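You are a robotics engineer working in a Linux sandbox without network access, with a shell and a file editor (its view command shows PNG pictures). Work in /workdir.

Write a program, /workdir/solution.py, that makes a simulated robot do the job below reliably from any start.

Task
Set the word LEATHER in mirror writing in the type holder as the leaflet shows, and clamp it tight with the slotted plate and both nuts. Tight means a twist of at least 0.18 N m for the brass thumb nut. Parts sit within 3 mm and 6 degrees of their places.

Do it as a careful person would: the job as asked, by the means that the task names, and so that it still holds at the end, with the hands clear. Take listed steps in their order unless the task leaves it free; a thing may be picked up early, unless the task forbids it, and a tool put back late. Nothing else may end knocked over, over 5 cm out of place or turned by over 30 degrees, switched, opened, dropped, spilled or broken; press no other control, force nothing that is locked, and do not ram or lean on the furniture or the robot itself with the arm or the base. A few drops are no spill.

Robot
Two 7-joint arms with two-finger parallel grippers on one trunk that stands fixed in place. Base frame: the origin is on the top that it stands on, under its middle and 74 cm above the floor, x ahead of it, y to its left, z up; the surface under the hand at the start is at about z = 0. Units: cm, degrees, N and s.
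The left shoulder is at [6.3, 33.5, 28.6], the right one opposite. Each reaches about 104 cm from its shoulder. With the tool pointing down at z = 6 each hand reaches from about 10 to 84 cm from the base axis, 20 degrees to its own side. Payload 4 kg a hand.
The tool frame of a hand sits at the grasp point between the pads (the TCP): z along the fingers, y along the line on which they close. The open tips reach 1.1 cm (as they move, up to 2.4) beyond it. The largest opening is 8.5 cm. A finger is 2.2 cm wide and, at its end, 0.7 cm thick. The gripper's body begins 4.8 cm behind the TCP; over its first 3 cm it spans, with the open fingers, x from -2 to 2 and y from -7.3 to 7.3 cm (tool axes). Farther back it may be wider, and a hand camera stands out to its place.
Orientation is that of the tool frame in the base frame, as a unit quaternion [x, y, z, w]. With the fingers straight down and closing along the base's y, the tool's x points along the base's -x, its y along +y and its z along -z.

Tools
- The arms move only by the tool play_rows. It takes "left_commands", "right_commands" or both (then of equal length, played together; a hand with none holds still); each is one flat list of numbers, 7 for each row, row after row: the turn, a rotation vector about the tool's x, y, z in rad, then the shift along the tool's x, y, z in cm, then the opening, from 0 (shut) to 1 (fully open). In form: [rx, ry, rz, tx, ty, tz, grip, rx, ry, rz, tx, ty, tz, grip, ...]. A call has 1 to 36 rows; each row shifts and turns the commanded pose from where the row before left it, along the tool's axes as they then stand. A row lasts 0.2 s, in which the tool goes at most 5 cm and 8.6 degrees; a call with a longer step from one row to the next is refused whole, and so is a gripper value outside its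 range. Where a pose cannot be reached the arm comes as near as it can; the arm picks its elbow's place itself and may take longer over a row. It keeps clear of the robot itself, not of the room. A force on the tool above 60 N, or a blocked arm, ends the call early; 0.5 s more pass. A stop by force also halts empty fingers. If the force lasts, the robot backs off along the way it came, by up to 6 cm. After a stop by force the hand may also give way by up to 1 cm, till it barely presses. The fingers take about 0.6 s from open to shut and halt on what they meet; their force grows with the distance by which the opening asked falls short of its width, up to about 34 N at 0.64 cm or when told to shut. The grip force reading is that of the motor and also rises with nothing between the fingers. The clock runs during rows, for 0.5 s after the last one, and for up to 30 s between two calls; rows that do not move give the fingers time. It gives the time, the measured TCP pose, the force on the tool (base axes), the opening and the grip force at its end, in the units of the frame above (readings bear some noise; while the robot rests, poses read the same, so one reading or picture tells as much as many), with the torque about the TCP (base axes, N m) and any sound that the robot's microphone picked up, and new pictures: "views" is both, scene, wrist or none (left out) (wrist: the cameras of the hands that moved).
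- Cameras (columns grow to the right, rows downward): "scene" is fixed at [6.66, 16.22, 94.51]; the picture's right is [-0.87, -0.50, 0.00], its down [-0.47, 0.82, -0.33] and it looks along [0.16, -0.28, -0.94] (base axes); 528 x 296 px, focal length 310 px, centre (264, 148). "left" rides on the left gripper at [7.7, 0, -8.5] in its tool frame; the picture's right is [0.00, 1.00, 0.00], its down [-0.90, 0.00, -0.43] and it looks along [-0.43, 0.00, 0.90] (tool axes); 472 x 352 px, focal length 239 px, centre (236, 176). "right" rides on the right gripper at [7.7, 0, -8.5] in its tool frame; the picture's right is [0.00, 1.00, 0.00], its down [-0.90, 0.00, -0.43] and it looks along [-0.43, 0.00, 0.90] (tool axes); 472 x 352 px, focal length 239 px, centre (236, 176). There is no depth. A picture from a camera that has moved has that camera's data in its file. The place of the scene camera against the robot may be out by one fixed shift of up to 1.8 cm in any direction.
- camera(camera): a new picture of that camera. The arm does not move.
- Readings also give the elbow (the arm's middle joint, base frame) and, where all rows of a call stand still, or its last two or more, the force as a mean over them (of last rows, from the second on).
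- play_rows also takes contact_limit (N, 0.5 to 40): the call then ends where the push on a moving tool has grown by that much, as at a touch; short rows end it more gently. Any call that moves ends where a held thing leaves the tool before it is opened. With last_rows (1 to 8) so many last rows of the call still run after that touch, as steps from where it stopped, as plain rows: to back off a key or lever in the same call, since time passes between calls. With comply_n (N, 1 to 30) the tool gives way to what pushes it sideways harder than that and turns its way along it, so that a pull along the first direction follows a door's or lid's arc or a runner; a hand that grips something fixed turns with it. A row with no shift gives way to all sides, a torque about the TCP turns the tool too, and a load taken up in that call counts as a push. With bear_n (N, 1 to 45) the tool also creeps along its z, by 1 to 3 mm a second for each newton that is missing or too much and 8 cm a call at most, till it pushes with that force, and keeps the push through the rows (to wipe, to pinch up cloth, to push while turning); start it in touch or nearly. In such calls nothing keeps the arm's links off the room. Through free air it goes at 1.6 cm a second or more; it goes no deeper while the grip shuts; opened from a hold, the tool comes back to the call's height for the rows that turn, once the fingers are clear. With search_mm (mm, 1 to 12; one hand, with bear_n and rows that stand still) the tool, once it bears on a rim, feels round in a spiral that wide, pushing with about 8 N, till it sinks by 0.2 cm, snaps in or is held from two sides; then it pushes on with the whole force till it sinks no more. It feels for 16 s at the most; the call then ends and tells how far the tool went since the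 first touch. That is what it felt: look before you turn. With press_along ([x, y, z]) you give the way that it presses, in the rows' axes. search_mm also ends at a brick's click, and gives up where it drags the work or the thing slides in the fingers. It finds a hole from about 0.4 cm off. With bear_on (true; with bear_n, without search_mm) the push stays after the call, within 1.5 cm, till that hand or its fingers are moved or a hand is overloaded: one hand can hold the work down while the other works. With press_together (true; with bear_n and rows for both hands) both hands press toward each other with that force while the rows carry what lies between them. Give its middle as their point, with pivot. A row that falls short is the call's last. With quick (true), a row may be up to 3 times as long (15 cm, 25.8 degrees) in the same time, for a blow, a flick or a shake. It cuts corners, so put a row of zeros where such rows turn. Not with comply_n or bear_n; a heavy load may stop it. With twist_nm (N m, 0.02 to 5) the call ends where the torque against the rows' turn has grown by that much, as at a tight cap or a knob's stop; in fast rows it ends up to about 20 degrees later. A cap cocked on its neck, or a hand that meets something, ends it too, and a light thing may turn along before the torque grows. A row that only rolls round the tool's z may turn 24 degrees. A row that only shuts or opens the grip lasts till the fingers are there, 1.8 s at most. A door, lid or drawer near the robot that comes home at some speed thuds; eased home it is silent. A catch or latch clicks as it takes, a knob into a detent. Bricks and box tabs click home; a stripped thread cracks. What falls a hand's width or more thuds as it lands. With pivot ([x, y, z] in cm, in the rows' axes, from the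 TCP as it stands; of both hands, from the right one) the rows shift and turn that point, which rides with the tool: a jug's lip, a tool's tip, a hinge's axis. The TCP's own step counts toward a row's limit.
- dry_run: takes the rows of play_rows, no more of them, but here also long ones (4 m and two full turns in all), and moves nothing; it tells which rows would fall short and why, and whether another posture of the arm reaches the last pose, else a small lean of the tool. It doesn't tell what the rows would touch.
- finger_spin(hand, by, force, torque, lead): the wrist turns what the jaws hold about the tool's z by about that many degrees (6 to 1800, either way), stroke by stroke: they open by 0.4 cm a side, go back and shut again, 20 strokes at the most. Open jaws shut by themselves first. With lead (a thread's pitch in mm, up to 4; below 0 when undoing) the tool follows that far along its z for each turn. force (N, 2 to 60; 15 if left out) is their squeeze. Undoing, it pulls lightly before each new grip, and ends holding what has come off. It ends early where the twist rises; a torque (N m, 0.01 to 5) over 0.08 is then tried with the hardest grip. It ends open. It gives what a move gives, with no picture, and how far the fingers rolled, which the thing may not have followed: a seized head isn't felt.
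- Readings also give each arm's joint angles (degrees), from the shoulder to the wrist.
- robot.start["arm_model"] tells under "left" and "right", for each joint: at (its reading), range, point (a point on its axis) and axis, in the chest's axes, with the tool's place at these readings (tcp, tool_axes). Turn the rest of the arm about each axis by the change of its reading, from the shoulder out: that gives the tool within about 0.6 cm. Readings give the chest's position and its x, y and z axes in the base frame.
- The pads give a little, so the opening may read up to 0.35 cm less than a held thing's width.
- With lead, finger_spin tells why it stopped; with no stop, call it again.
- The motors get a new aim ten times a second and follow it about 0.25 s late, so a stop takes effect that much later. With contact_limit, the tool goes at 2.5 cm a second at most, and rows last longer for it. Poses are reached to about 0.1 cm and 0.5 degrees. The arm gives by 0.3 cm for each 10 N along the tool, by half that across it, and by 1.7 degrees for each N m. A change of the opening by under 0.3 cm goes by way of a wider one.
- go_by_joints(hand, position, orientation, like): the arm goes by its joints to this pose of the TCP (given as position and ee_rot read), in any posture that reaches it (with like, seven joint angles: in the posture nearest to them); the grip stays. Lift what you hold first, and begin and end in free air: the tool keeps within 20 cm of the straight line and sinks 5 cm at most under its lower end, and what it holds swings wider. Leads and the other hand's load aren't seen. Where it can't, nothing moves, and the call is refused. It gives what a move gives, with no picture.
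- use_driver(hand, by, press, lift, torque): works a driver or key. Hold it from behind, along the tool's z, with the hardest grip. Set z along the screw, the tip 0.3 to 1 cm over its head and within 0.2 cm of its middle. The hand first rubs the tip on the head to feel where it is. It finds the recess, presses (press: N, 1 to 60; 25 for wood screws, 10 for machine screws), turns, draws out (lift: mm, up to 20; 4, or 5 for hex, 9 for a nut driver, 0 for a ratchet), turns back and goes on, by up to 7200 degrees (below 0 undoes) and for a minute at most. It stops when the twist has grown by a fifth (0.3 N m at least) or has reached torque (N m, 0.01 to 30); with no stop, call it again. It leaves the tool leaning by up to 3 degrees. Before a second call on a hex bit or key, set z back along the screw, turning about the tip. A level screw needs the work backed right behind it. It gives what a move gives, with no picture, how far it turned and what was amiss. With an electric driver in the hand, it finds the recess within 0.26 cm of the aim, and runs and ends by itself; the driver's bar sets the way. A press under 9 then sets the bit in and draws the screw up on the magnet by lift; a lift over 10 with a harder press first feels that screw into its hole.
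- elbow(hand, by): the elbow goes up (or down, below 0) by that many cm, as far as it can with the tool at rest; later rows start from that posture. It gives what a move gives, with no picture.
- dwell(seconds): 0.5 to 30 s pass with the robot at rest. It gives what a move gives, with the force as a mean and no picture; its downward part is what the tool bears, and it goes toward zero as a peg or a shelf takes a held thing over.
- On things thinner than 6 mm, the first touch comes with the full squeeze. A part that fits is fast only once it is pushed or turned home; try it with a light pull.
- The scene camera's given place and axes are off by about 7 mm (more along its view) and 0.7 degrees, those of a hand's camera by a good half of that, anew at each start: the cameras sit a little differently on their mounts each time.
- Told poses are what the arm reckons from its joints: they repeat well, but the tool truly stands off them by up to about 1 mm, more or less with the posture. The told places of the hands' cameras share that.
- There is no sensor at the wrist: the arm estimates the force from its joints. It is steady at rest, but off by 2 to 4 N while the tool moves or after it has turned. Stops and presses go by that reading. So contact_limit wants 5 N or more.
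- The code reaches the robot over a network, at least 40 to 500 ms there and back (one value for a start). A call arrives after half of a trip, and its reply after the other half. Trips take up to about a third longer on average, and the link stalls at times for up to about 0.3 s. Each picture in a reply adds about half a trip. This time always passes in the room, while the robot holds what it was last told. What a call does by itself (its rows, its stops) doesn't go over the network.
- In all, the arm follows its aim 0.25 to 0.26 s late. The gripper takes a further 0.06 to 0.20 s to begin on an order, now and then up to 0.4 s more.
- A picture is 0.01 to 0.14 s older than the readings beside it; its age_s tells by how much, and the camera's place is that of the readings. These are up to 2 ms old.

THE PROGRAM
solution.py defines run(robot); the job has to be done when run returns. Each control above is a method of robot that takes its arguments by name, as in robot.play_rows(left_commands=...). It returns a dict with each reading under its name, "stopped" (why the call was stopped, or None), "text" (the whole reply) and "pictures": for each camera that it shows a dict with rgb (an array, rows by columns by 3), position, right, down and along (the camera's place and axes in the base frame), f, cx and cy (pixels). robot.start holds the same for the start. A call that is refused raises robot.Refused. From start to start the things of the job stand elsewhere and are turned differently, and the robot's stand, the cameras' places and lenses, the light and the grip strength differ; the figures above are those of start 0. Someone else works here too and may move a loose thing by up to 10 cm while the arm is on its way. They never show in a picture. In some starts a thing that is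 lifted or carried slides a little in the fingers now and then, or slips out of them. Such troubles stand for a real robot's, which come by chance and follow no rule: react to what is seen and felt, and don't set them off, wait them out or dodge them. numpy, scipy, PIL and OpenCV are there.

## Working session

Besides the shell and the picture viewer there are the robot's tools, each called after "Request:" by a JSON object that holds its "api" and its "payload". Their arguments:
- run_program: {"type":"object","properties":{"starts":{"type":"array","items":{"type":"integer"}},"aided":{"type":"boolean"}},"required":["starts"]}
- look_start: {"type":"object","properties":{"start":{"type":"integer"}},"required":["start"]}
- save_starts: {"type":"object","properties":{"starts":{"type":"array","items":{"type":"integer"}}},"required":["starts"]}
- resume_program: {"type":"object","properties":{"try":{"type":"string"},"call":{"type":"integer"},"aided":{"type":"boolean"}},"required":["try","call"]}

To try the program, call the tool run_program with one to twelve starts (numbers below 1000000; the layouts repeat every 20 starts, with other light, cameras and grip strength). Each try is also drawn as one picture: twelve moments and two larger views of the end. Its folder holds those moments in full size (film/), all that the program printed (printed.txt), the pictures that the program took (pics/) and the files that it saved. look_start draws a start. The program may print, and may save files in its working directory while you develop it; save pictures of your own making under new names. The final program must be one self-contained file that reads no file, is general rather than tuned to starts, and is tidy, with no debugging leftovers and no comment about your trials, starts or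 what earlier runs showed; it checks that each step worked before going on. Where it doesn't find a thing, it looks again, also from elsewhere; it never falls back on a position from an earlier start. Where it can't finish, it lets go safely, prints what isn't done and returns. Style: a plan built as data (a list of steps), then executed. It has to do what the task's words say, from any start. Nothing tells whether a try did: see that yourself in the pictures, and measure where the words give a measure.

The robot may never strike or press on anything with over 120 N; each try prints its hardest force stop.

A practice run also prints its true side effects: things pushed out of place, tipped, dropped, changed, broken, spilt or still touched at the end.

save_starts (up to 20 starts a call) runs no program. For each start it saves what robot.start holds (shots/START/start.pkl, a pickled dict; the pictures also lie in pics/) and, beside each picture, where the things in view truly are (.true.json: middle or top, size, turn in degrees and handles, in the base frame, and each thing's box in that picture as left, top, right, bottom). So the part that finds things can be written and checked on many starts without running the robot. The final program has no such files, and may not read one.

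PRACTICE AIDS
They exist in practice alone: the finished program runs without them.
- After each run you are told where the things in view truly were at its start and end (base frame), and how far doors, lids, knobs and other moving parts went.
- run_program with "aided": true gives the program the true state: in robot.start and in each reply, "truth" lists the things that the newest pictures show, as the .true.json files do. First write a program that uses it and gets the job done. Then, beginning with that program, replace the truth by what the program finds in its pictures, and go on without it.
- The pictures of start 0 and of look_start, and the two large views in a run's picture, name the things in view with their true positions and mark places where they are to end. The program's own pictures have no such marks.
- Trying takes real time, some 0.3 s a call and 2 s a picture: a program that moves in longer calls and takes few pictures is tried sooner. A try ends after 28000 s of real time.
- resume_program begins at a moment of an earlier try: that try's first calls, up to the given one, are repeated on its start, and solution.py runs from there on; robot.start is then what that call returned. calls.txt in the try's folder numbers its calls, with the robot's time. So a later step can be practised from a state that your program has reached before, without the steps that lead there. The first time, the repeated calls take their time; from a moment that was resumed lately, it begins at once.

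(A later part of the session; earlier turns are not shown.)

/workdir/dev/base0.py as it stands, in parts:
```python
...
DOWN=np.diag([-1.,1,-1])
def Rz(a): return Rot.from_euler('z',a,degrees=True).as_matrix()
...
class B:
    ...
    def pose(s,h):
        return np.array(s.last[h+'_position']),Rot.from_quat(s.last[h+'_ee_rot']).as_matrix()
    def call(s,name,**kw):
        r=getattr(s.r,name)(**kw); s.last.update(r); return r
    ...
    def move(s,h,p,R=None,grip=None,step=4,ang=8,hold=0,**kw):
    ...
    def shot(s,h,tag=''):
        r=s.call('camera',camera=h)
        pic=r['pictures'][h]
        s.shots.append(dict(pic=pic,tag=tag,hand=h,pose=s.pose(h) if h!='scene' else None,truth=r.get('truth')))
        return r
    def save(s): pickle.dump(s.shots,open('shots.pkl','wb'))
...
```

Request:
{"api": "run_program", "payload": {"starts": [16], "aided": true}}

```text
start 16: the program ran to its end; ended at 105 s after 73 calls; force stops 0; side effects: none; picture: runs/004_start16/film.png
truly, at the start (base frame, cm): letter l type middle [25.0, -23.7, 1.4], turned -79.0 degrees; letter e type middle [16.3, -0.4, 1.4], turned 168.0 degrees; letter a type middle [24.0, -2.0, 1.4], turned -19.0 degrees; letter t type middle [44.2, -22.8, 1.4], turned 132.0 degrees; letter h type middle [43.2, 29.0, 1.4], turned 67.0 degrees; letter e type middle [35.9, -19.4, 1.4], turned 32.0 degrees; letter r type middle [34.6, -13.3, 1.4], turned 109.0 degrees; slotted plate middle [30.8, 21.0, 1.7], turned -7.0 degrees; brass thumb nut middle [44.5, -11.4, 0.6], turned 127.0 degrees; brass thumb nut middle [27.2, -17.4, 0.6], turned 28.0 degrees; leaflet middle [59.6, 6.2, 13.3], turned -88.0 degrees; letter m type middle [44.2, 6.7, 2.0], turned -90.0 degrees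; letter v type middle [38.8, 0.1, 2.0], turned -90.0 degrees; plate rest middle [30.8, 21.0, 0.7], turned -97.0 degrees; type board middle [41.5, 4.5, 0.5], turned -90.0 degrees; white stiffener frame middle [34.0, 43.7, 1.5], turned 0.0 degrees
truly, at the end (base frame, cm): letter l type middle [25.0, -23.7, 1.4], turned -79.0 degrees; letter e type middle [16.3, -0.4, 1.4], turned 168.0 degrees; letter a type middle [24.0, -2.0, 1.4], turned -19.0 degrees; letter t type middle [44.2, -22.8, 1.4], turned 132.0 degrees; letter h type middle [43.2, 29.0, 1.4], turned 67.0 degrees; letter e type middle [35.9, -19.4, 1.4], turned 32.0 degrees; letter r type middle [34.6, -13.3, 1.4], turned 109.0 degrees; slotted plate middle [30.8, 21.0, 1.7], turned -7.0 degrees; brass thumb nut middle [44.5, -11.4, 0.6], turned 127.0 degrees; brass thumb nut middle [27.2, -17.4, 0.6], turned 28.0 degrees; plate rest middle [30.8, 21.0, 0.7], turned -97.0 degrees; white stiffener frame middle [34.0, 43.7, 1.5], turned 0.0 degrees; letter m type middle [44.2, 6.7, 2.0], turned -90.0 degrees; zip rest middle [34.0, 47.0, 0.7], turned -90.0 degrees; type board middle [41.5, 4.5, 0.5], turned -90.0 degrees; black zip middle [34.0, 50.3, 1.7], turned 0.0 degrees
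6  0.09] [ 0.06 -0.02 -0.22] F [-0.2, -0.8, -1.6] w 8.53 q [79.9, 34.1, 6.4, 119.4, 56.7, 30.7, 54.6] t 71.3
left to [30.98  4.5   8.37] err [-0.02  0.09 -0.  ] [-0.06 -0.16  0.22] F [-1.2, -1.9, 2.5] w 8.53 q [82.9, 29.9, 15.0, 133.7, 72.9, 21.9, 39.5] t 72.9
left to [30.98 12.5   8.37] err [-0.01 -0.02  0.03] [ 0.02 -0.13  0.36] F [-0.1, -3.0, -1.3] w 8.53 q [26.6, 39.3, -54.1, 145.0, 93.9, 59.2, 20.2] t 76.5
left to [30. 10. 12.] err [ 0.01 -0.02 -0.04] [-0.34  0.11 -0.46] F [-1.9, 0.2, -1.8] w 8.53 q [-6.0, 47.5, -78.7, 121.7, 55.4, 61.2, 78.2] t 78.5
left to [30. 10. 12.] err [ 0.01 -0.03 -0.06] [0.4  0.24 0.08] F [4.4, 2.5, -0.6] w 8.53 q [3.5, 32.1, -55.8, 121.5, 37.6, 46.2, 6.9] t 81.5
left to [28.5  14.2   8.09] err [-0.09 -0.07  0.02] [-0.16 -0.32 -0.16] F [4.4, 3.7, 0.0] w 8.53 q [2.0, 32.6, -51.4, 131.6, 46.6, 35.6, 1.2] t 82.5
left to [28.5   8.7   8.09] err [ 0.1  0.  -0.1] [0.08 0.24 0.32] F [4.5, 4.2, -0.1] w 8.53 q [11.1, 36.1, -50.0, 124.4, 44.6, 39.8, -2.6] t 83.8
left to [28.5   0.7   8.09] err [-0.04 -0.01  0.03] [ 0.08 -0.24 -0.08] F [2.4, 4.1, 0.7] w 8.53 q [22.8, 40.7, -48.0, 113.4, 43.0, 45.6, -6.1] t 85.2
left to [28.5  -2.52  8.37] err [0.07 0.03 0.06] [-0.26  0.06  0.1 ] F [3.5, 1.3, 0.9] w 8.53 q [45.1, 56.7, -40.1, 80.7, 37.6, 86.8, -3.7] t 86.8
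left to [30.  0. 15.] err [ 0.02 -0.02  0.  ] [ 0.16 -0.16 -0.32] F [2.8, 2.3, 1.7] w 8.53 q [18.5, 35.4, -53.4, 106.1, 34.4, 56.3, 3.4] t 88.6
left to [30.8  23.56 14.59] err [-0.05 -0.01 -0.03] [0.   0.   0.16] F [4.7, -1.6, 1.0] w 8.53 q [-33.1, 22.8, -67.9, 130.5, 30.6, 44.9, 34.1] t 90.5
left to [33.36 21.   14.59] err [-0.    0.01 -0.02] [ 0.11  0.23 -0.11] F [0.3, -0.4, -0.8] w 8.53 q [-31.5, 44.2, -86.1, 124.9, 50.9, 63.4, 98.0] t 93.7
left to [23.73 25.13  8.09] err [ 1.01 -0.49  0.63] [ 0.19  0.31 -7.09] F [3.3, 0.0, 2.5] w 8.53 q [-30.6, 47.2, -85.9, 145.0, 64.2, 54.2, 3.0] t 97.6
left to [31.73 25.13  8.09] err [ 0.02  0.06 -0.01] [-0.24  0.1  -0.39] F [2.4, 1.0, 0.5] w 8.53 q [-34.3, 52.0, -81.0, 135.0, 65.8, 58.3, 9.8] t 98.9
left to [39.73 25.13  8.09] err [ 0.01 -0.   -0.02] [-0.13  0.34  0.18] F [1.7, 0.4, 1.5] w 8.53 q [-33.8, 56.7, -77.9, 121.4, 64.8, 64.0, 21.8] t 100.2
left to [23.32 22.8   9.13] err [-0.08  0.02  0.01] [ 0.07 -0.62 -0.25] F [4.3, 1.9, -0.9] w 8.53 q [16.9, 48.6, -65.3, 133.1, 53.0, 74.2, -24.1] t 102.0
left to [30. 25. 25.] err [ 0.05  0.01 -0.07] [0.   0.11 0.34] F [0.2, -1.0, 0.2] w 8.53 q [-33.1, 63.4, -126.7, 119.9, 47.5, 103.9, 78.5] t 105.2
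```

```bash
cd /workdir; cat > dev/show.py <<'E'
import pickle,cv2,numpy as np,sys
def grid(I,n,sc=1):
    I=list(I)
    while len(I)%n: I.append(I[0]*0)
    g=np.vstack([np.hstack(I[i:i+n]) for i in range(0,len(I),n)])
    return cv2.resize(g,None,fx=sc,fy=sc,interpolation=cv2.INTER_CUBIC)
if __name__=='__main__':
    S=pickle.load(open(sys.argv[1]+'/shots.pkl','rb'))
    idx=eval(sys.argv[2]); I=[]
    for i in idx:
        im=cv2.resize(S[i]['pic']['rgb'][::-1,::-1,::-1].copy(),(472,352)); cv2.putText(im,f"{i} {S[i]['tag']}",(3,14),0,.45,(0,255,0),1); I.append(im)
    cv2.imwrite(sys.argv[5] if len(sys.argv)>5 else 'dev/a.png',grid(I,int(sys.argv[3]),float(sys.argv[4])))
E
python3 dev/show.py runs/004_start16 "range(4)" 2 2; python3 dev/show.py runs/004_start16 "range(4,10)" 3 1.3 dev/b.png
```

```text
(no output)
```

View /workdir/dev/a.png

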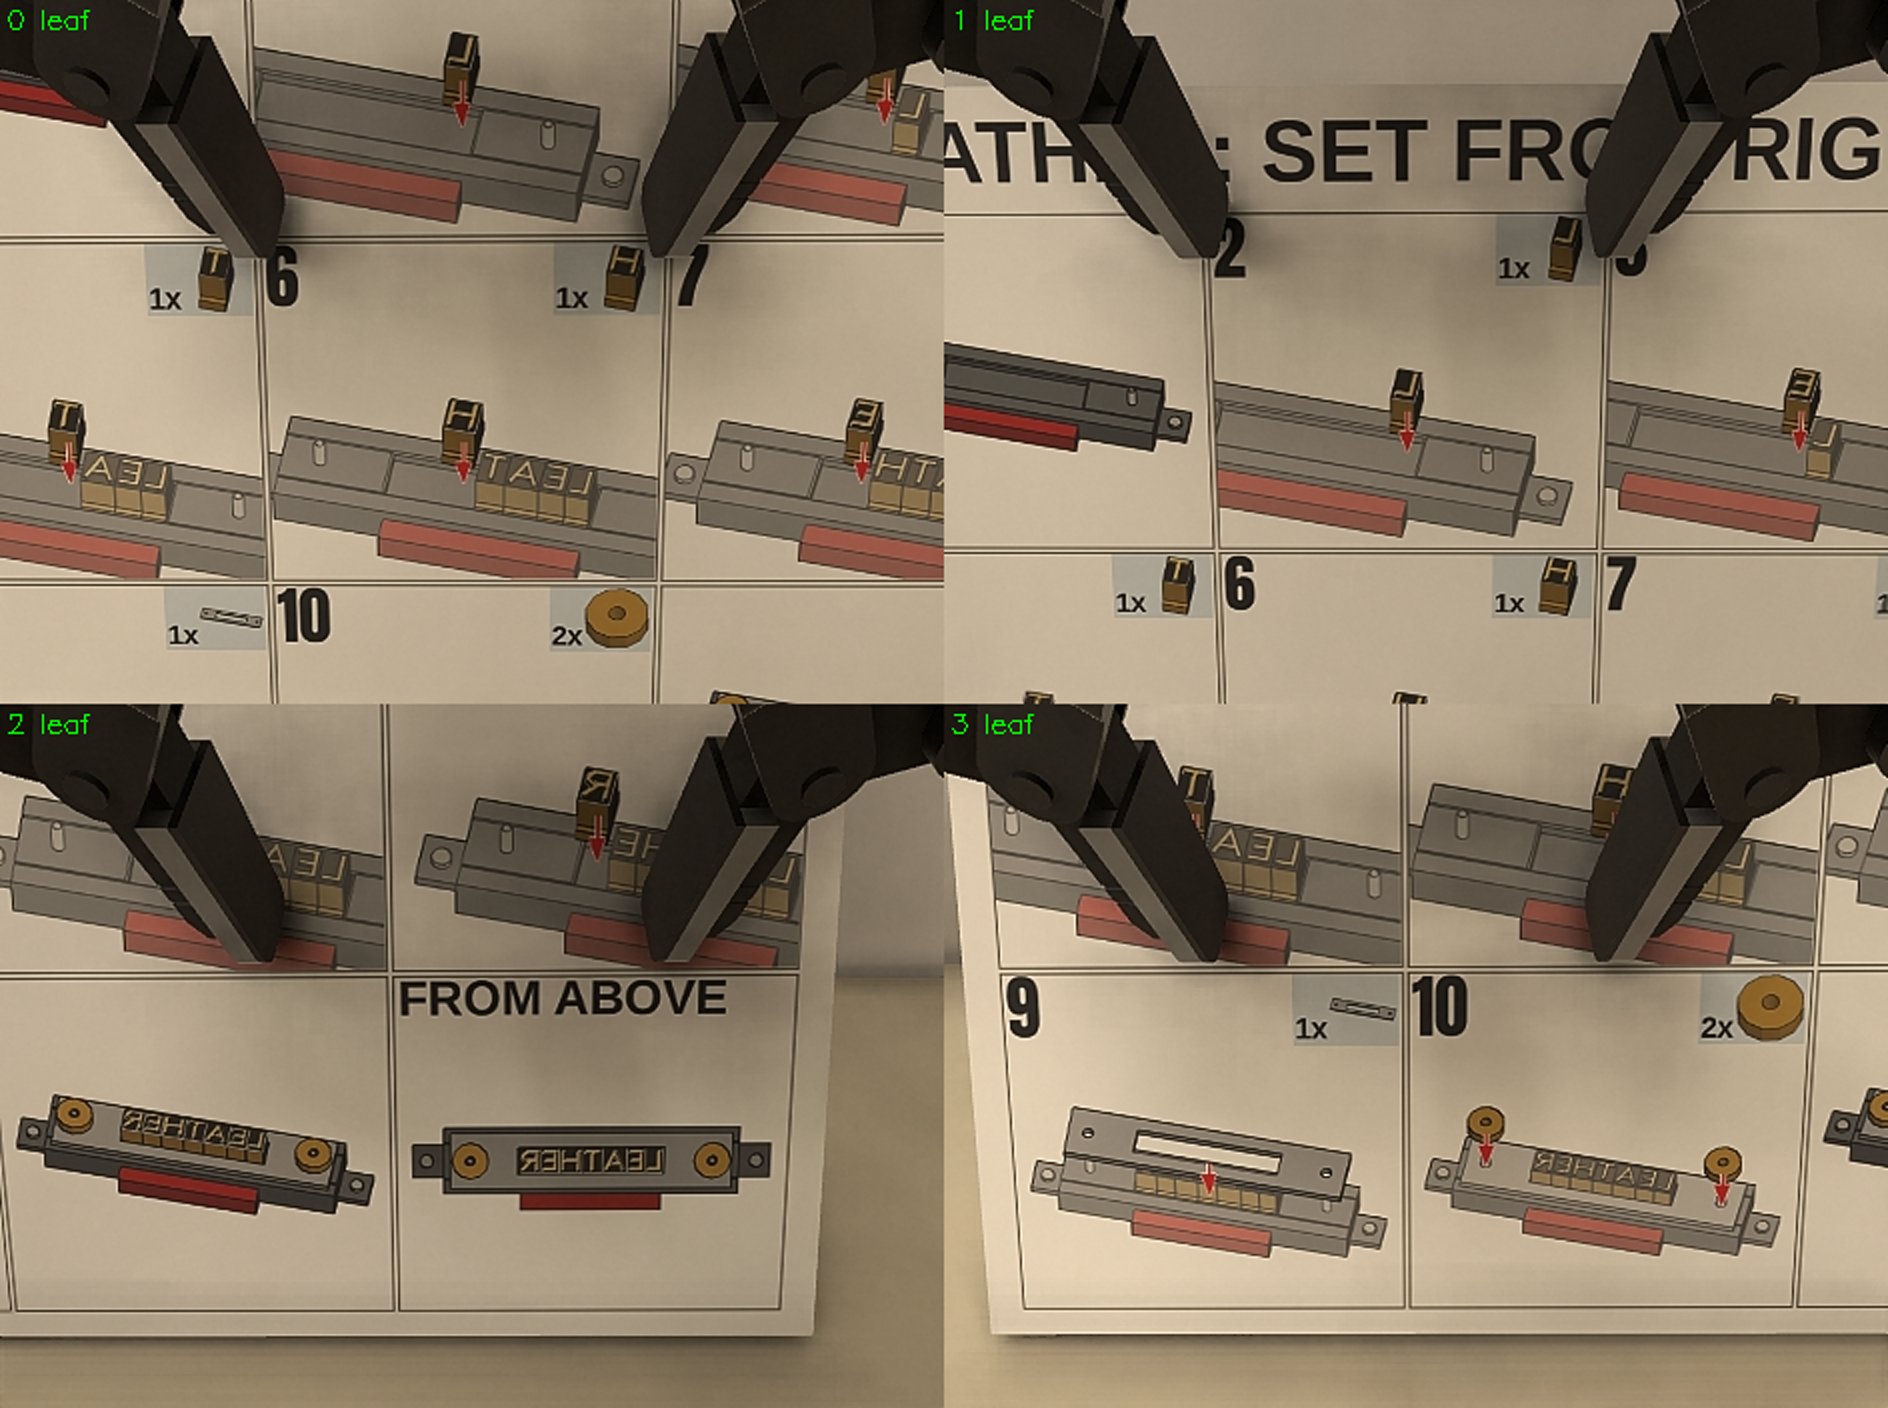

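View /workdir/dev/b.png

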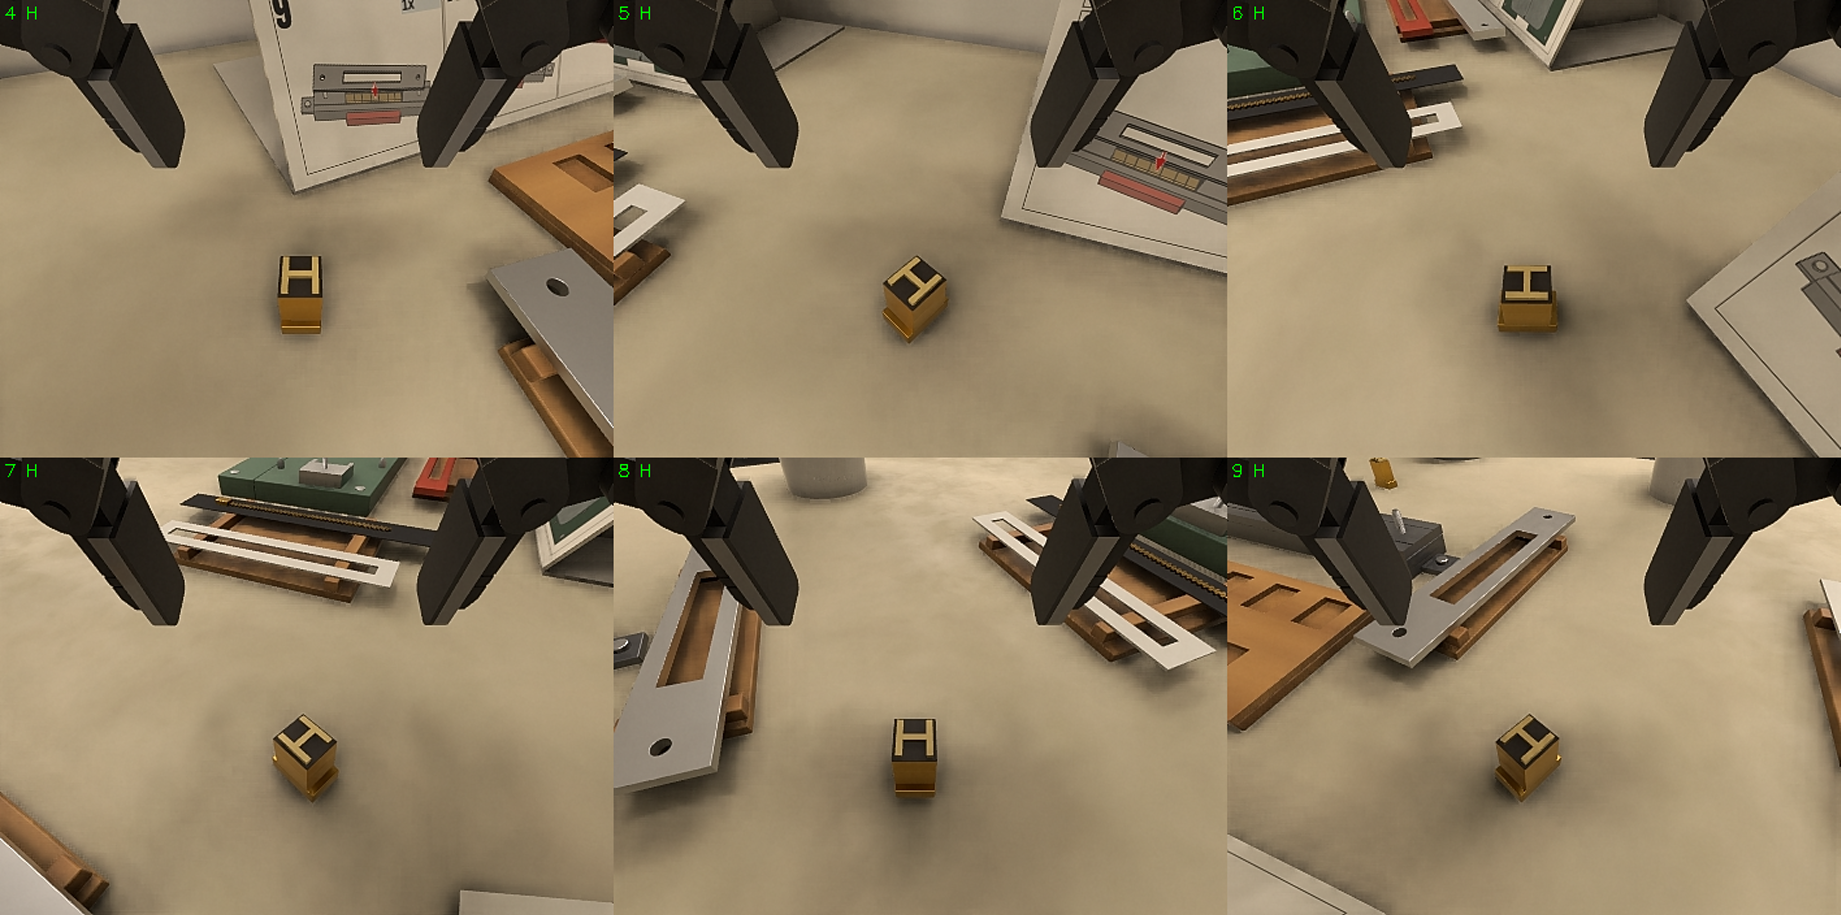

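```bash
cd /workdir && python3 dev/show.py runs/004_start16 "[11,16,19,20,21,23,25,26,28]" 3 1.4 dev/a.png; python3 dev/show.py runs/004_start16 "[27,29,30,32]" 2 1.5 dev/b.png
```

```text
(no output)
```

View /workdir/dev/a.png

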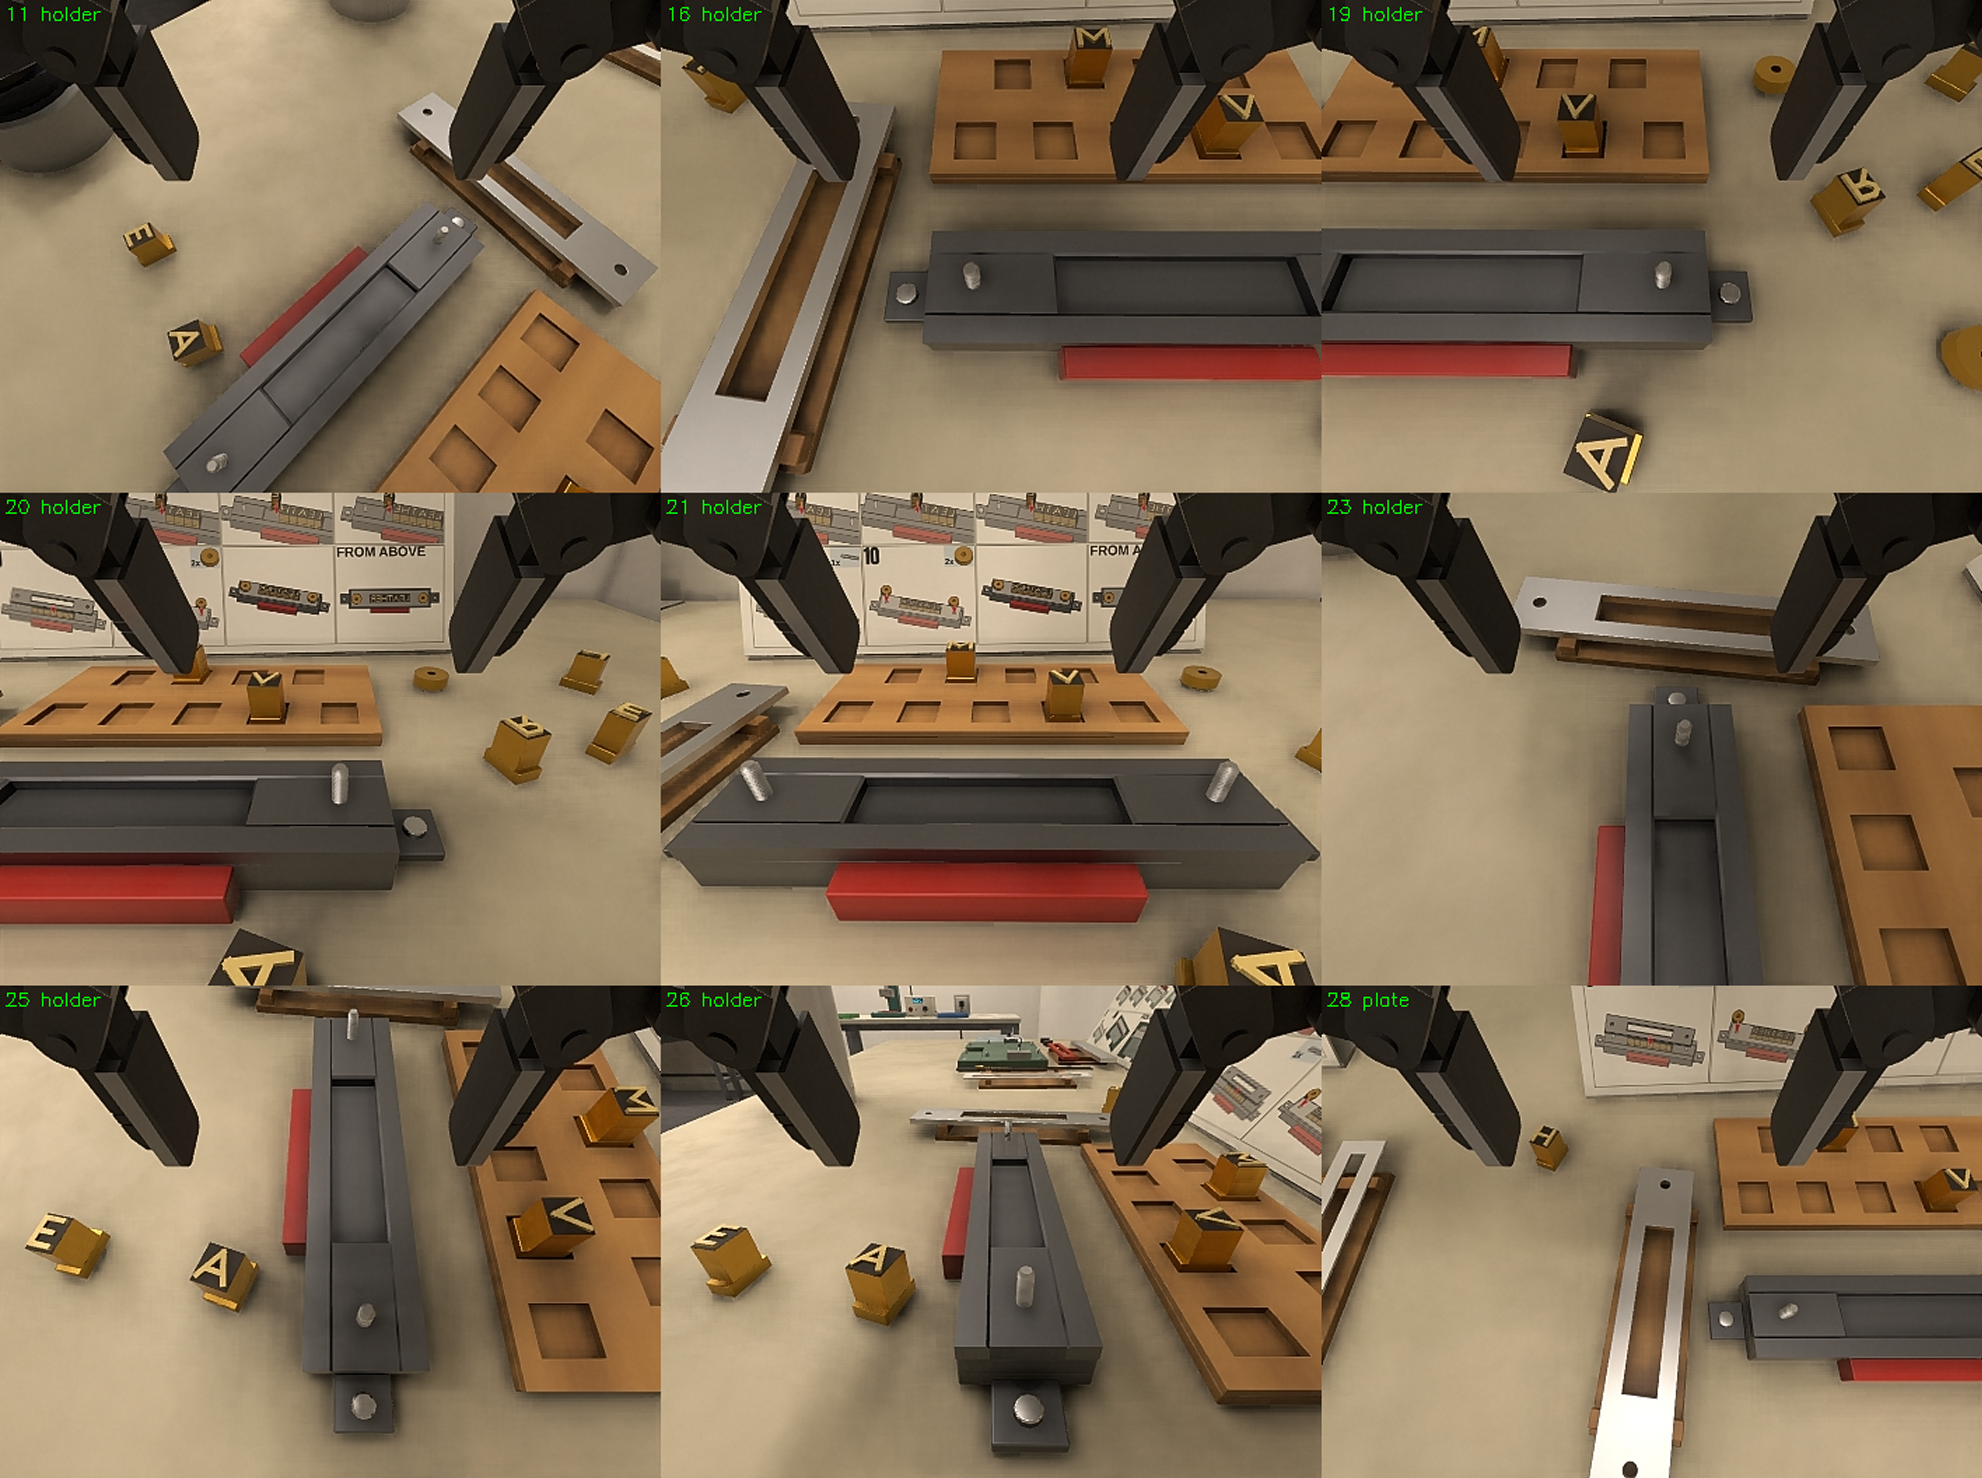

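View /workdir/dev/b.png

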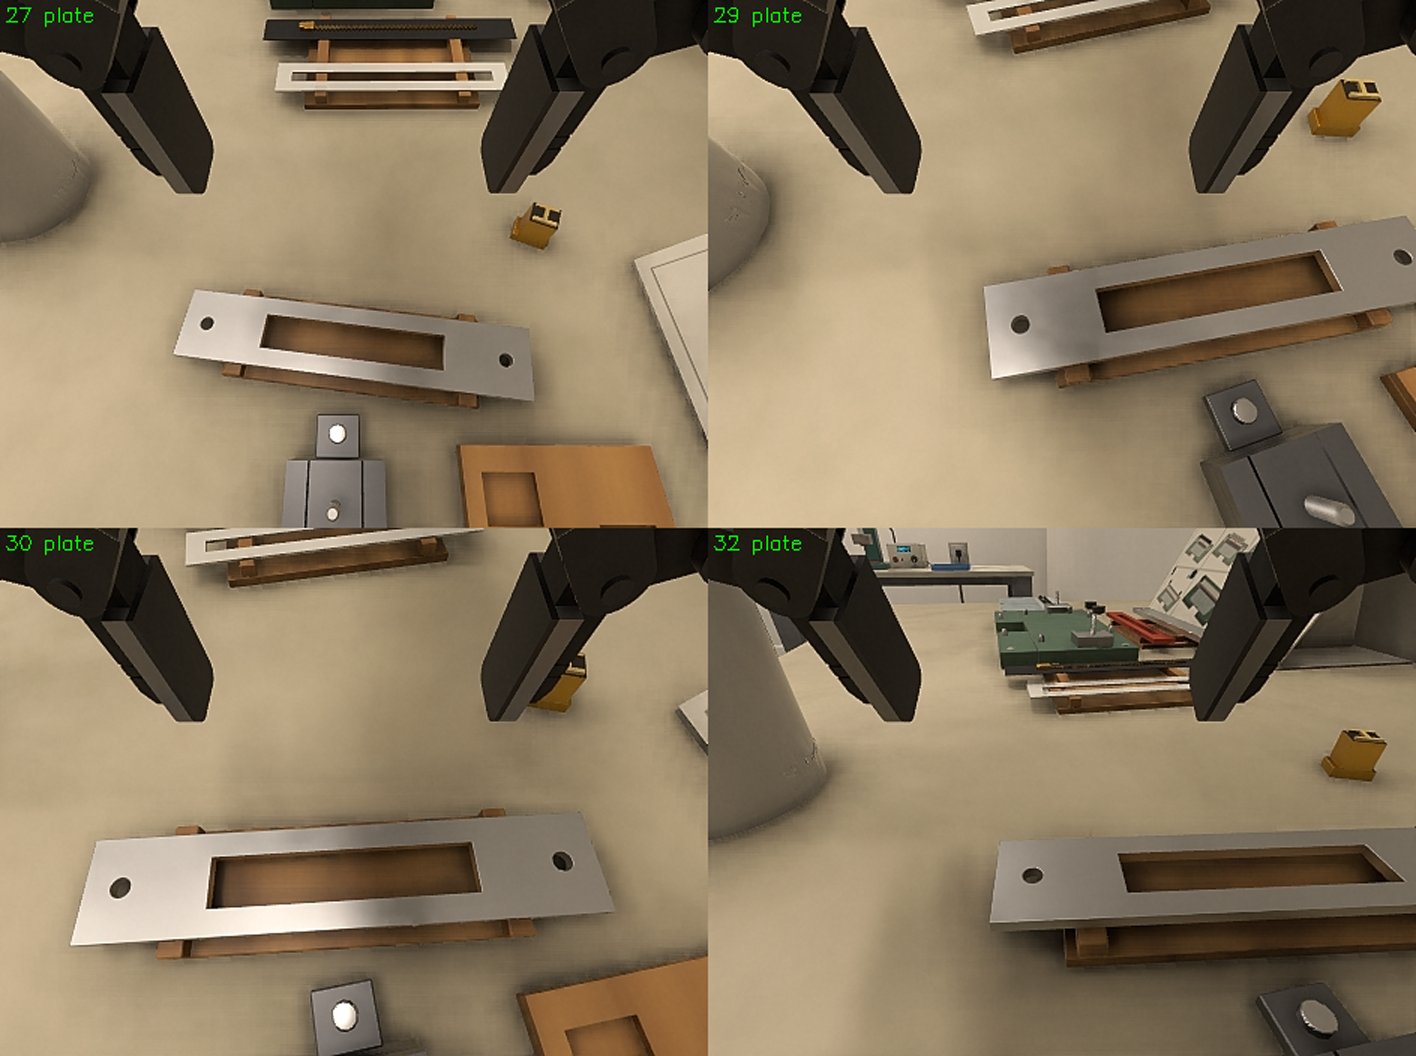

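```bash
cd /workdir && cat > dev/t1.py <<'E'
import pickle,cv2,numpy as np
from scipy.spatial.transform import Rotation as Rot
from show import grid
np.set_printoptions(precision=3,suppress=True,linewidth=160)
S=pickle.load(open('runs/004_start16/shots.pkl','rb'))
A=[]
for s in S:
    p=s['pic']; P,R=s['pose']
    C=np.c_[p['right'],p['down'],p['along']]
    M=R.T@C
    A.append([*(R.T@(p['position']-P)),*Rot.from_matrix(M).as_euler('ZYX',degrees=True),p['age_s']])
A=np.array(A); print(A[:8]); print(A.mean(0),A.std(0))
def proj(p,X):
    C=np.c_[p['right'],p['down'],p['along']]; q=(X-p['position'])@C
    return q[...,:2]/q[...,2:]*p['f']+[p['cx'],p['cy']]
I=[]
for i,X in[(4,[43.2,29,1.4]),(6,[43.2,29,1.4]),(8,[43.2,29,1.4]),(9,[43.2,29,1.4]),(20,[29,-3.7,3]),(20,[29,-.7,2]),(23,[29,9.7,2]),(26,[29,-3,2.6]),(26,[24,-2,1.4]),(29,[23,22,1.9]),(32,[26,21.6,1.9]),(19,[24,-2,1.4])]:
    p=S[i]['pic']; u=proj(p,np.array(X)).round()
    I.append(cv2.getRectSubPix(p['rgb'],(91,91),tuple(u))[::-1,::-1,::-1])
cv2.imwrite('dev/a.png',grid(I,4,5))
E
python3 dev/t1.py
```

```text
[[  7.658  -0.009  -8.572  90.116  -0.083 -25.46    0.108]
 [  7.67   -0.012  -8.532  90.143   0.021 -25.494   0.111]
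 [  7.694  -0.009  -8.588  90.145  -0.057 -25.471   0.09 ]
 [  7.679  -0.004  -8.532  90.105   0.069 -25.498   0.088]
 [  7.715  -0.011  -8.522  90.094   0.007 -25.59    0.116]
 [  7.706   0.032  -8.545  90.129   0.008 -25.488   0.1  ]
 [  7.701   0.07   -8.532  90.237   0.046 -25.48    0.084]
 [  7.662   0.062  -8.511  90.2    -0.022 -25.482   0.106]]
[  7.69    0.018  -8.538  90.108  -0.009 -25.492   0.099] [0.035 0.042 0.023 0.055 0.076 0.065 0.01 ]
```

View /workdir/dev/a.png

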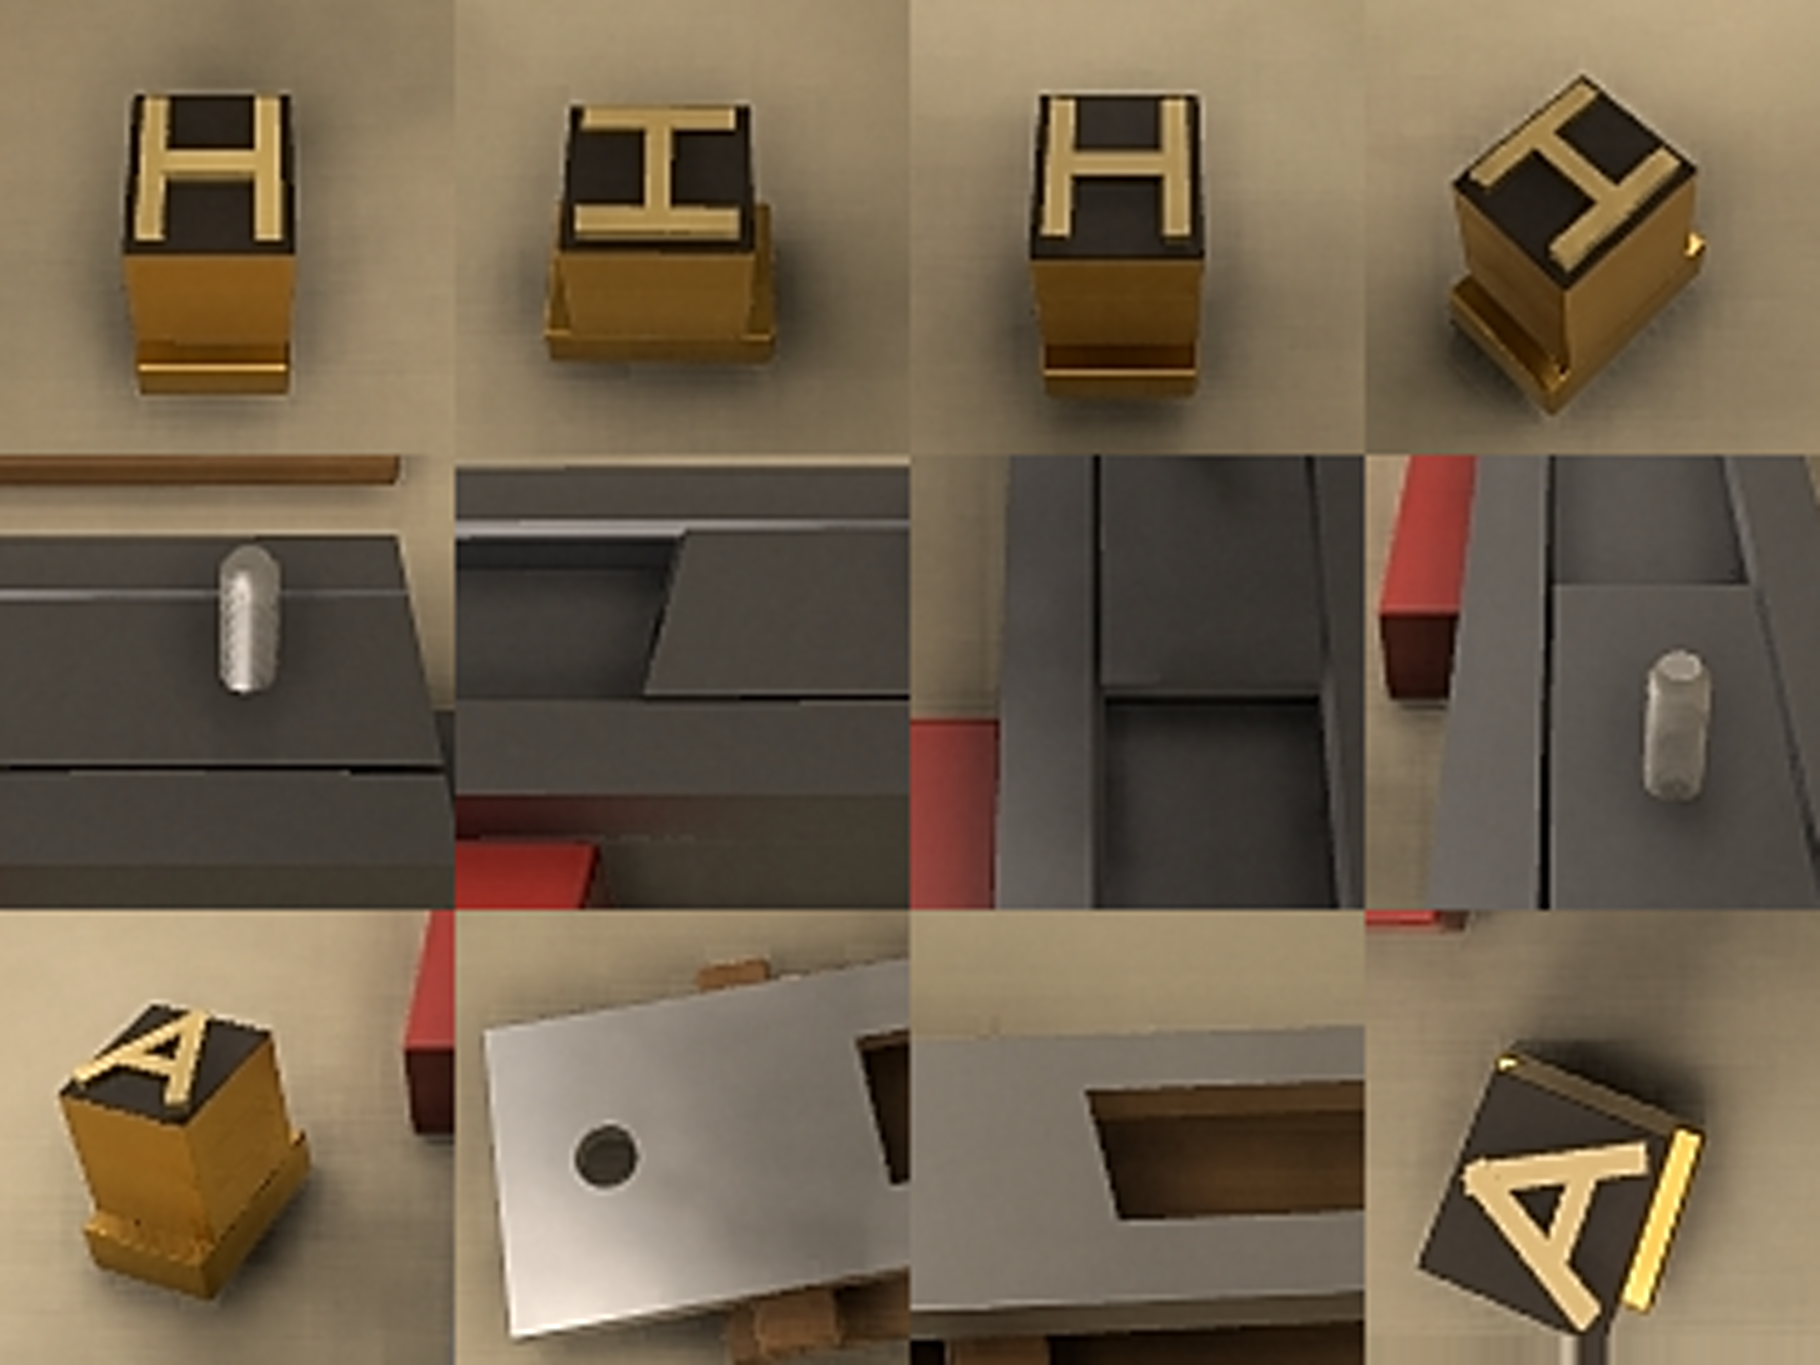

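```bash
cd /workdir && cat dev/base0.py > solution.py; cat >> solution.py <<'E'
import time
def run(robot):
    np.set_printoptions(precision=3,suppress=True,linewidth=160)
    b=B(robot); h='right'
    print([m for m in dir(robot) if not m.startswith('_')])
    CAM=Rot.from_euler('ZYX',[90,0,-25.5],degrees=True).as_matrix()
    def cam(tag):
        p=b.shot(h,tag)['pictures'][h]
        R=np.c_[p['right'],p['down'],p['along']]@CAM.T
        P,R2=b.pose(h)
        print('  ',tag,'cam',p['position']-R@[7.69,0,-8.53],np.degrees(Rot.from_matrix(R@DOWN).as_rotvec()),'read',P,np.degrees(Rot.from_matrix(R2@DOWN).as_rotvec()),b.last[h+'_force'],b.last[h+'_grip_width'])
    b.move(h,[17,-10,10],DOWN); cam('a'); cam('b')
    b.call('dwell',seconds=.5); cam('dwell'); b.call('dwell',seconds=2); cam('dwell')
    for i in range(2):
        b.call('play_rows',right_commands=[0,0,0,0,0,0,1]); cam('zero')
    for i in range(5):
        b.call('play_rows',right_commands=[0,0,0,0,.03,0,1]); cam('y.03')
    for i in range(3):
        b.call('play_rows',right_commands=[0,0,0,-.05,0,0,1]); cam('x.05')
    for i in range(3):
        b.call('play_rows',right_commands=[0,0,.003,0,0,0,1]); cam('rz-.17')
    for i in range(2):
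        b.call('play_rows',right_commands=[0,0,0,0,0,1,1]); cam('z-1')
    for i in range(2):
        b.call('play_rows',right_commands=[0,0,0,0,0,-1,1]); cam('z+1')
    for i in range(4):
        b.call('play_rows',right_commands=[0,0,0,0,3*(-1)**i,0,1]); cam('y3')
    t=time.time(); r=robot.dry_run(right_commands=[0,0,0,10,0,0,1, 0,0,0,0,10,0,1]); print(r,time.time()-t)
    r=robot.dry_run(right_commands=[0,0,1,0,0,0,1, 0,0,1,0,0,0,1, 0,0,1,0,0,0,1]); print(r)
    r=robot.dry_run(right_commands=[0,0,-1,0,0,0,1, 0,0,-1,0,0,0,1, 0,0,-1,0,0,0,1]); print(r)
    r=robot.dry_run(right_commands=[0,0,0,-10,0,0,1]); print(r)
    for g in(.5,.25,0):
        b.move(h,[17,-10,4],DOWN,g,hold=2); cam('grip')
    r=b.move(h,[17,-10,1.5],DOWN,step=.1,contact_limit=6); print({k:v for k,v in r.items() if k not in('truth',)})
    r=b.call('dwell',seconds=.5); cam('touch')
    for i in range(5):
        b.call('play_rows',right_commands=[0,0,0,0,0,-.06,0]+[0]*14); cam('up.06')
    b.move(h,[25,-10,20],DOWN,1)
    r=b.call('go_by_joints',hand=h,position=[30,-10,20],orientation=list(Rot.from_matrix(Rz(90)@DOWN).as_quat()),like=[-45,-15,0,110,0,60,0]); print(r['text'])
    b.save()
E
```

```text
(no output)
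```

Request:
{"api": "run_program", "payload": {"starts": [16], "aided": true}}

```text
start 16: the program ran to its end; ended at 58 s after 74 calls; force stops 0; side effects: none; picture: runs/005_start16/film.png
truly, at the start (base frame, cm): letter l type middle [25.0, -23.7, 1.4], turned -79.0 degrees; letter e type middle [16.3, -0.4, 1.4], turned 168.0 degrees; letter a type middle [24.0, -2.0, 1.4], turned -19.0 degrees; letter t type middle [44.2, -22.8, 1.4], turned 132.0 degrees; letter h type middle [43.2, 29.0, 1.4], turned 67.0 degrees; letter e type middle [35.9, -19.4, 1.4], turned 32.0 degrees; letter r type middle [34.6, -13.3, 1.4], turned 109.0 degrees; slotted plate middle [30.8, 21.0, 1.7], turned -7.0 degrees; brass thumb nut middle [44.5, -11.4, 0.6], turned 127.0 degrees; brass thumb nut middle [27.2, -17.4, 0.6], turned 28.0 degrees; leaflet middle [59.6, 6.2, 13.3], turned -88.0 degrees; letter m type middle [44.2, 6.7, 2.0], turned -90.0 degrees; letter v type middle [38.8, 0.1, 2.0], turned -90.0 degrees; plate rest middle [30.8, 21.0, 0.7], turned -97.0 degrees; type board middle [41.5, 4.5, 0.5], turned -90.0 degrees; white stiffener frame middle [34.0, 43.7, 1.5], turned 0.0 degrees
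truly, at the end (base frame, cm): letter l type middle [25.0, -23.7, 1.4], turned -79.0 degrees; letter e type middle [16.3, -0.4, 1.4], turned 168.0 degrees; letter a type middle [24.0, -2.0, 1.4], turned -19.0 degrees; letter t type middle [44.2, -22.8, 1.4], turned 132.0 degrees; letter h type middle [43.2, 29.0, 1.4], turned 67.0 degrees; letter e type middle [35.9, -19.4, 1.4], turned 32.0 degrees; letter r type middle [34.6, -13.3, 1.4], turned 109.0 degrees; slotted plate middle [30.8, 21.0, 1.7], turned -7.0 degrees; brass thumb nut middle [44.5, -11.4, 0.6], turned 127.0 degrees; brass thumb nut middle [27.2, -17.4, 0.6], turned 28.0 degrees; letter v type middle [38.8, 0.1, 2.0], turned -90.0 degrees; type board middle [41.5, 4.5, 0.5], turned -90.0 degrees; letter m type middle [44.2, 6.7, 2.0], turned -90.0 degrees; leaflet middle [59.6, 6.2, 13.3], turned -88.0 degrees; plate rest middle [30.8, 21.0, 0.7], turned -97.0 degrees; white stiffener frame middle [34.0, 43.7, 1.5], turned 0.0 degrees
[-1.3, -0.2, -1.3], 'left_torque': [0.05, -0.12, 0.09], 'left_grip_width': 8.53, 'left_grasp_force': 0.0, 'left_joint angles': [-5.2, 16.1, -37.4, 89.3, 9.9, 78.0, 146.8], 'left_elbow': [17.2, 34.7, 69.09], 'right_position': [17.01, -10.07, 2.41], 'right_ee_rot': [0.0, 1.0, 0.0, 0.003], 'right_force': [-1.3, 1.0, -1.0], 'right_torque': [-0.12, -0.33, 0.0], 'right_grip_width': 0.0, 'right_grasp_force': 21.5, 'right_joint angles': [53.2, 32.4, -14.9, 141.8, 51.8, 10.5, 62.8], 'right_elbow': [19.89, -15.4, 64.2], "right joints allow a turn about the tool's z of": [360.0, -140.0], 'chest position': [0.0, -0.01, 28.57], 'chest axes': [[1.0, 0.0, 0.0], [0.0, 1.0, 0.0], [0.0, 0.0, 1.0]], 'stopped in row 19 (right hand)': "the force on the tool changed by as much as was asked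; the commanded pose now lies on the row's line, as far along as the tool got", 'pictures': {}}
   touch cam [ 17.15  -10.084   2.305] [-0.04  -0.335 -0.063] read [ 17.01 -10.06   2.41] [ 0.    -0.344  0.115] [-1.7, 0.6, -1.8] 0.0
   up.06 cam [ 17.15  -10.083   2.306] [-0.034 -0.337 -0.062] read [ 17.02 -10.06   2.41] [ 0.    -0.344  0.115] [-1.5, 0.4, -1.9] 0.0
   up.06 cam [ 17.15  -10.091   2.403] [ 0.019  0.132 -0.031] read [ 17.04 -10.05   2.51] [0.    0.115 0.115] [-1.5, -0.2, -1.9] 0.0
   up.06 cam [ 17.143 -10.089   2.504] [ 0.026  0.115 -0.019] read [ 17.03 -10.07   2.6 ] [0.    0.115 0.115] [-0.3, 0.9, -0.4] 0.0
   up.06 cam [ 17.143 -10.089   2.505] [ 0.026  0.114 -0.019] read [ 17.02 -10.07   2.6 ] [0.    0.115 0.115] [-0.2, 0.6, -1.0] 0.0
   up.06 cam [ 17.151 -10.09    2.613] [ 0.016  0.127 -0.018] read [ 17.02 -10.06   2.7 ] [0.    0.115 0.115] [0.2, 2.2, -1.6] 0.0
right to [ 25. -10.  20.] err [-0.07 -0.03 -0.01] [ 0.23 -0.34 -0.23] F [0.4, 0.4, -1.6] w 8.53 q [1.1, 13.7, -57.8, 120.2, 14.8, 53.0, 112.7] t 49.0
time: 58.1
left_position: [42.59, 17.29, 31.72]
left_ee_rot: [0.0, 1.0, 0.0, 0.0]
left_force: [-1.4, 0.0, -2.1]
left_torque: [0.04, -0.15, -0.01]
left_grip_width: 8.53
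left_grasp_force: 0.0
left_joint angles: [-5.2, 16.1, -37.4, 89.3, 9.9, 78.0, 146.8]
left_elbow: [17.2, 34.7, 69.09]
right_position: [29.97, -10.02, 19.98]
right_ee_rot: [0.708, -0.706, 0.0, -0.001]
right_force: [0.1, 4.1, -1.7]
right_torque: [-0.64, 0.2, 0.24]
right_grip_width: 8.53
right_grasp_force: 0.1
right_joint angles: [-91.9, -74.3, -55.6, 114.8, -59.3, 112.3, -52.0]
right_elbow: [6.5, 7.61, 39.49]
chest position: [0.0, -0.01, 28.57]
chest axes: [[1.0, 0.0, 0.0], [0.0, 1.0, 0.0], [0.0, 0.0, 1.0]]
```

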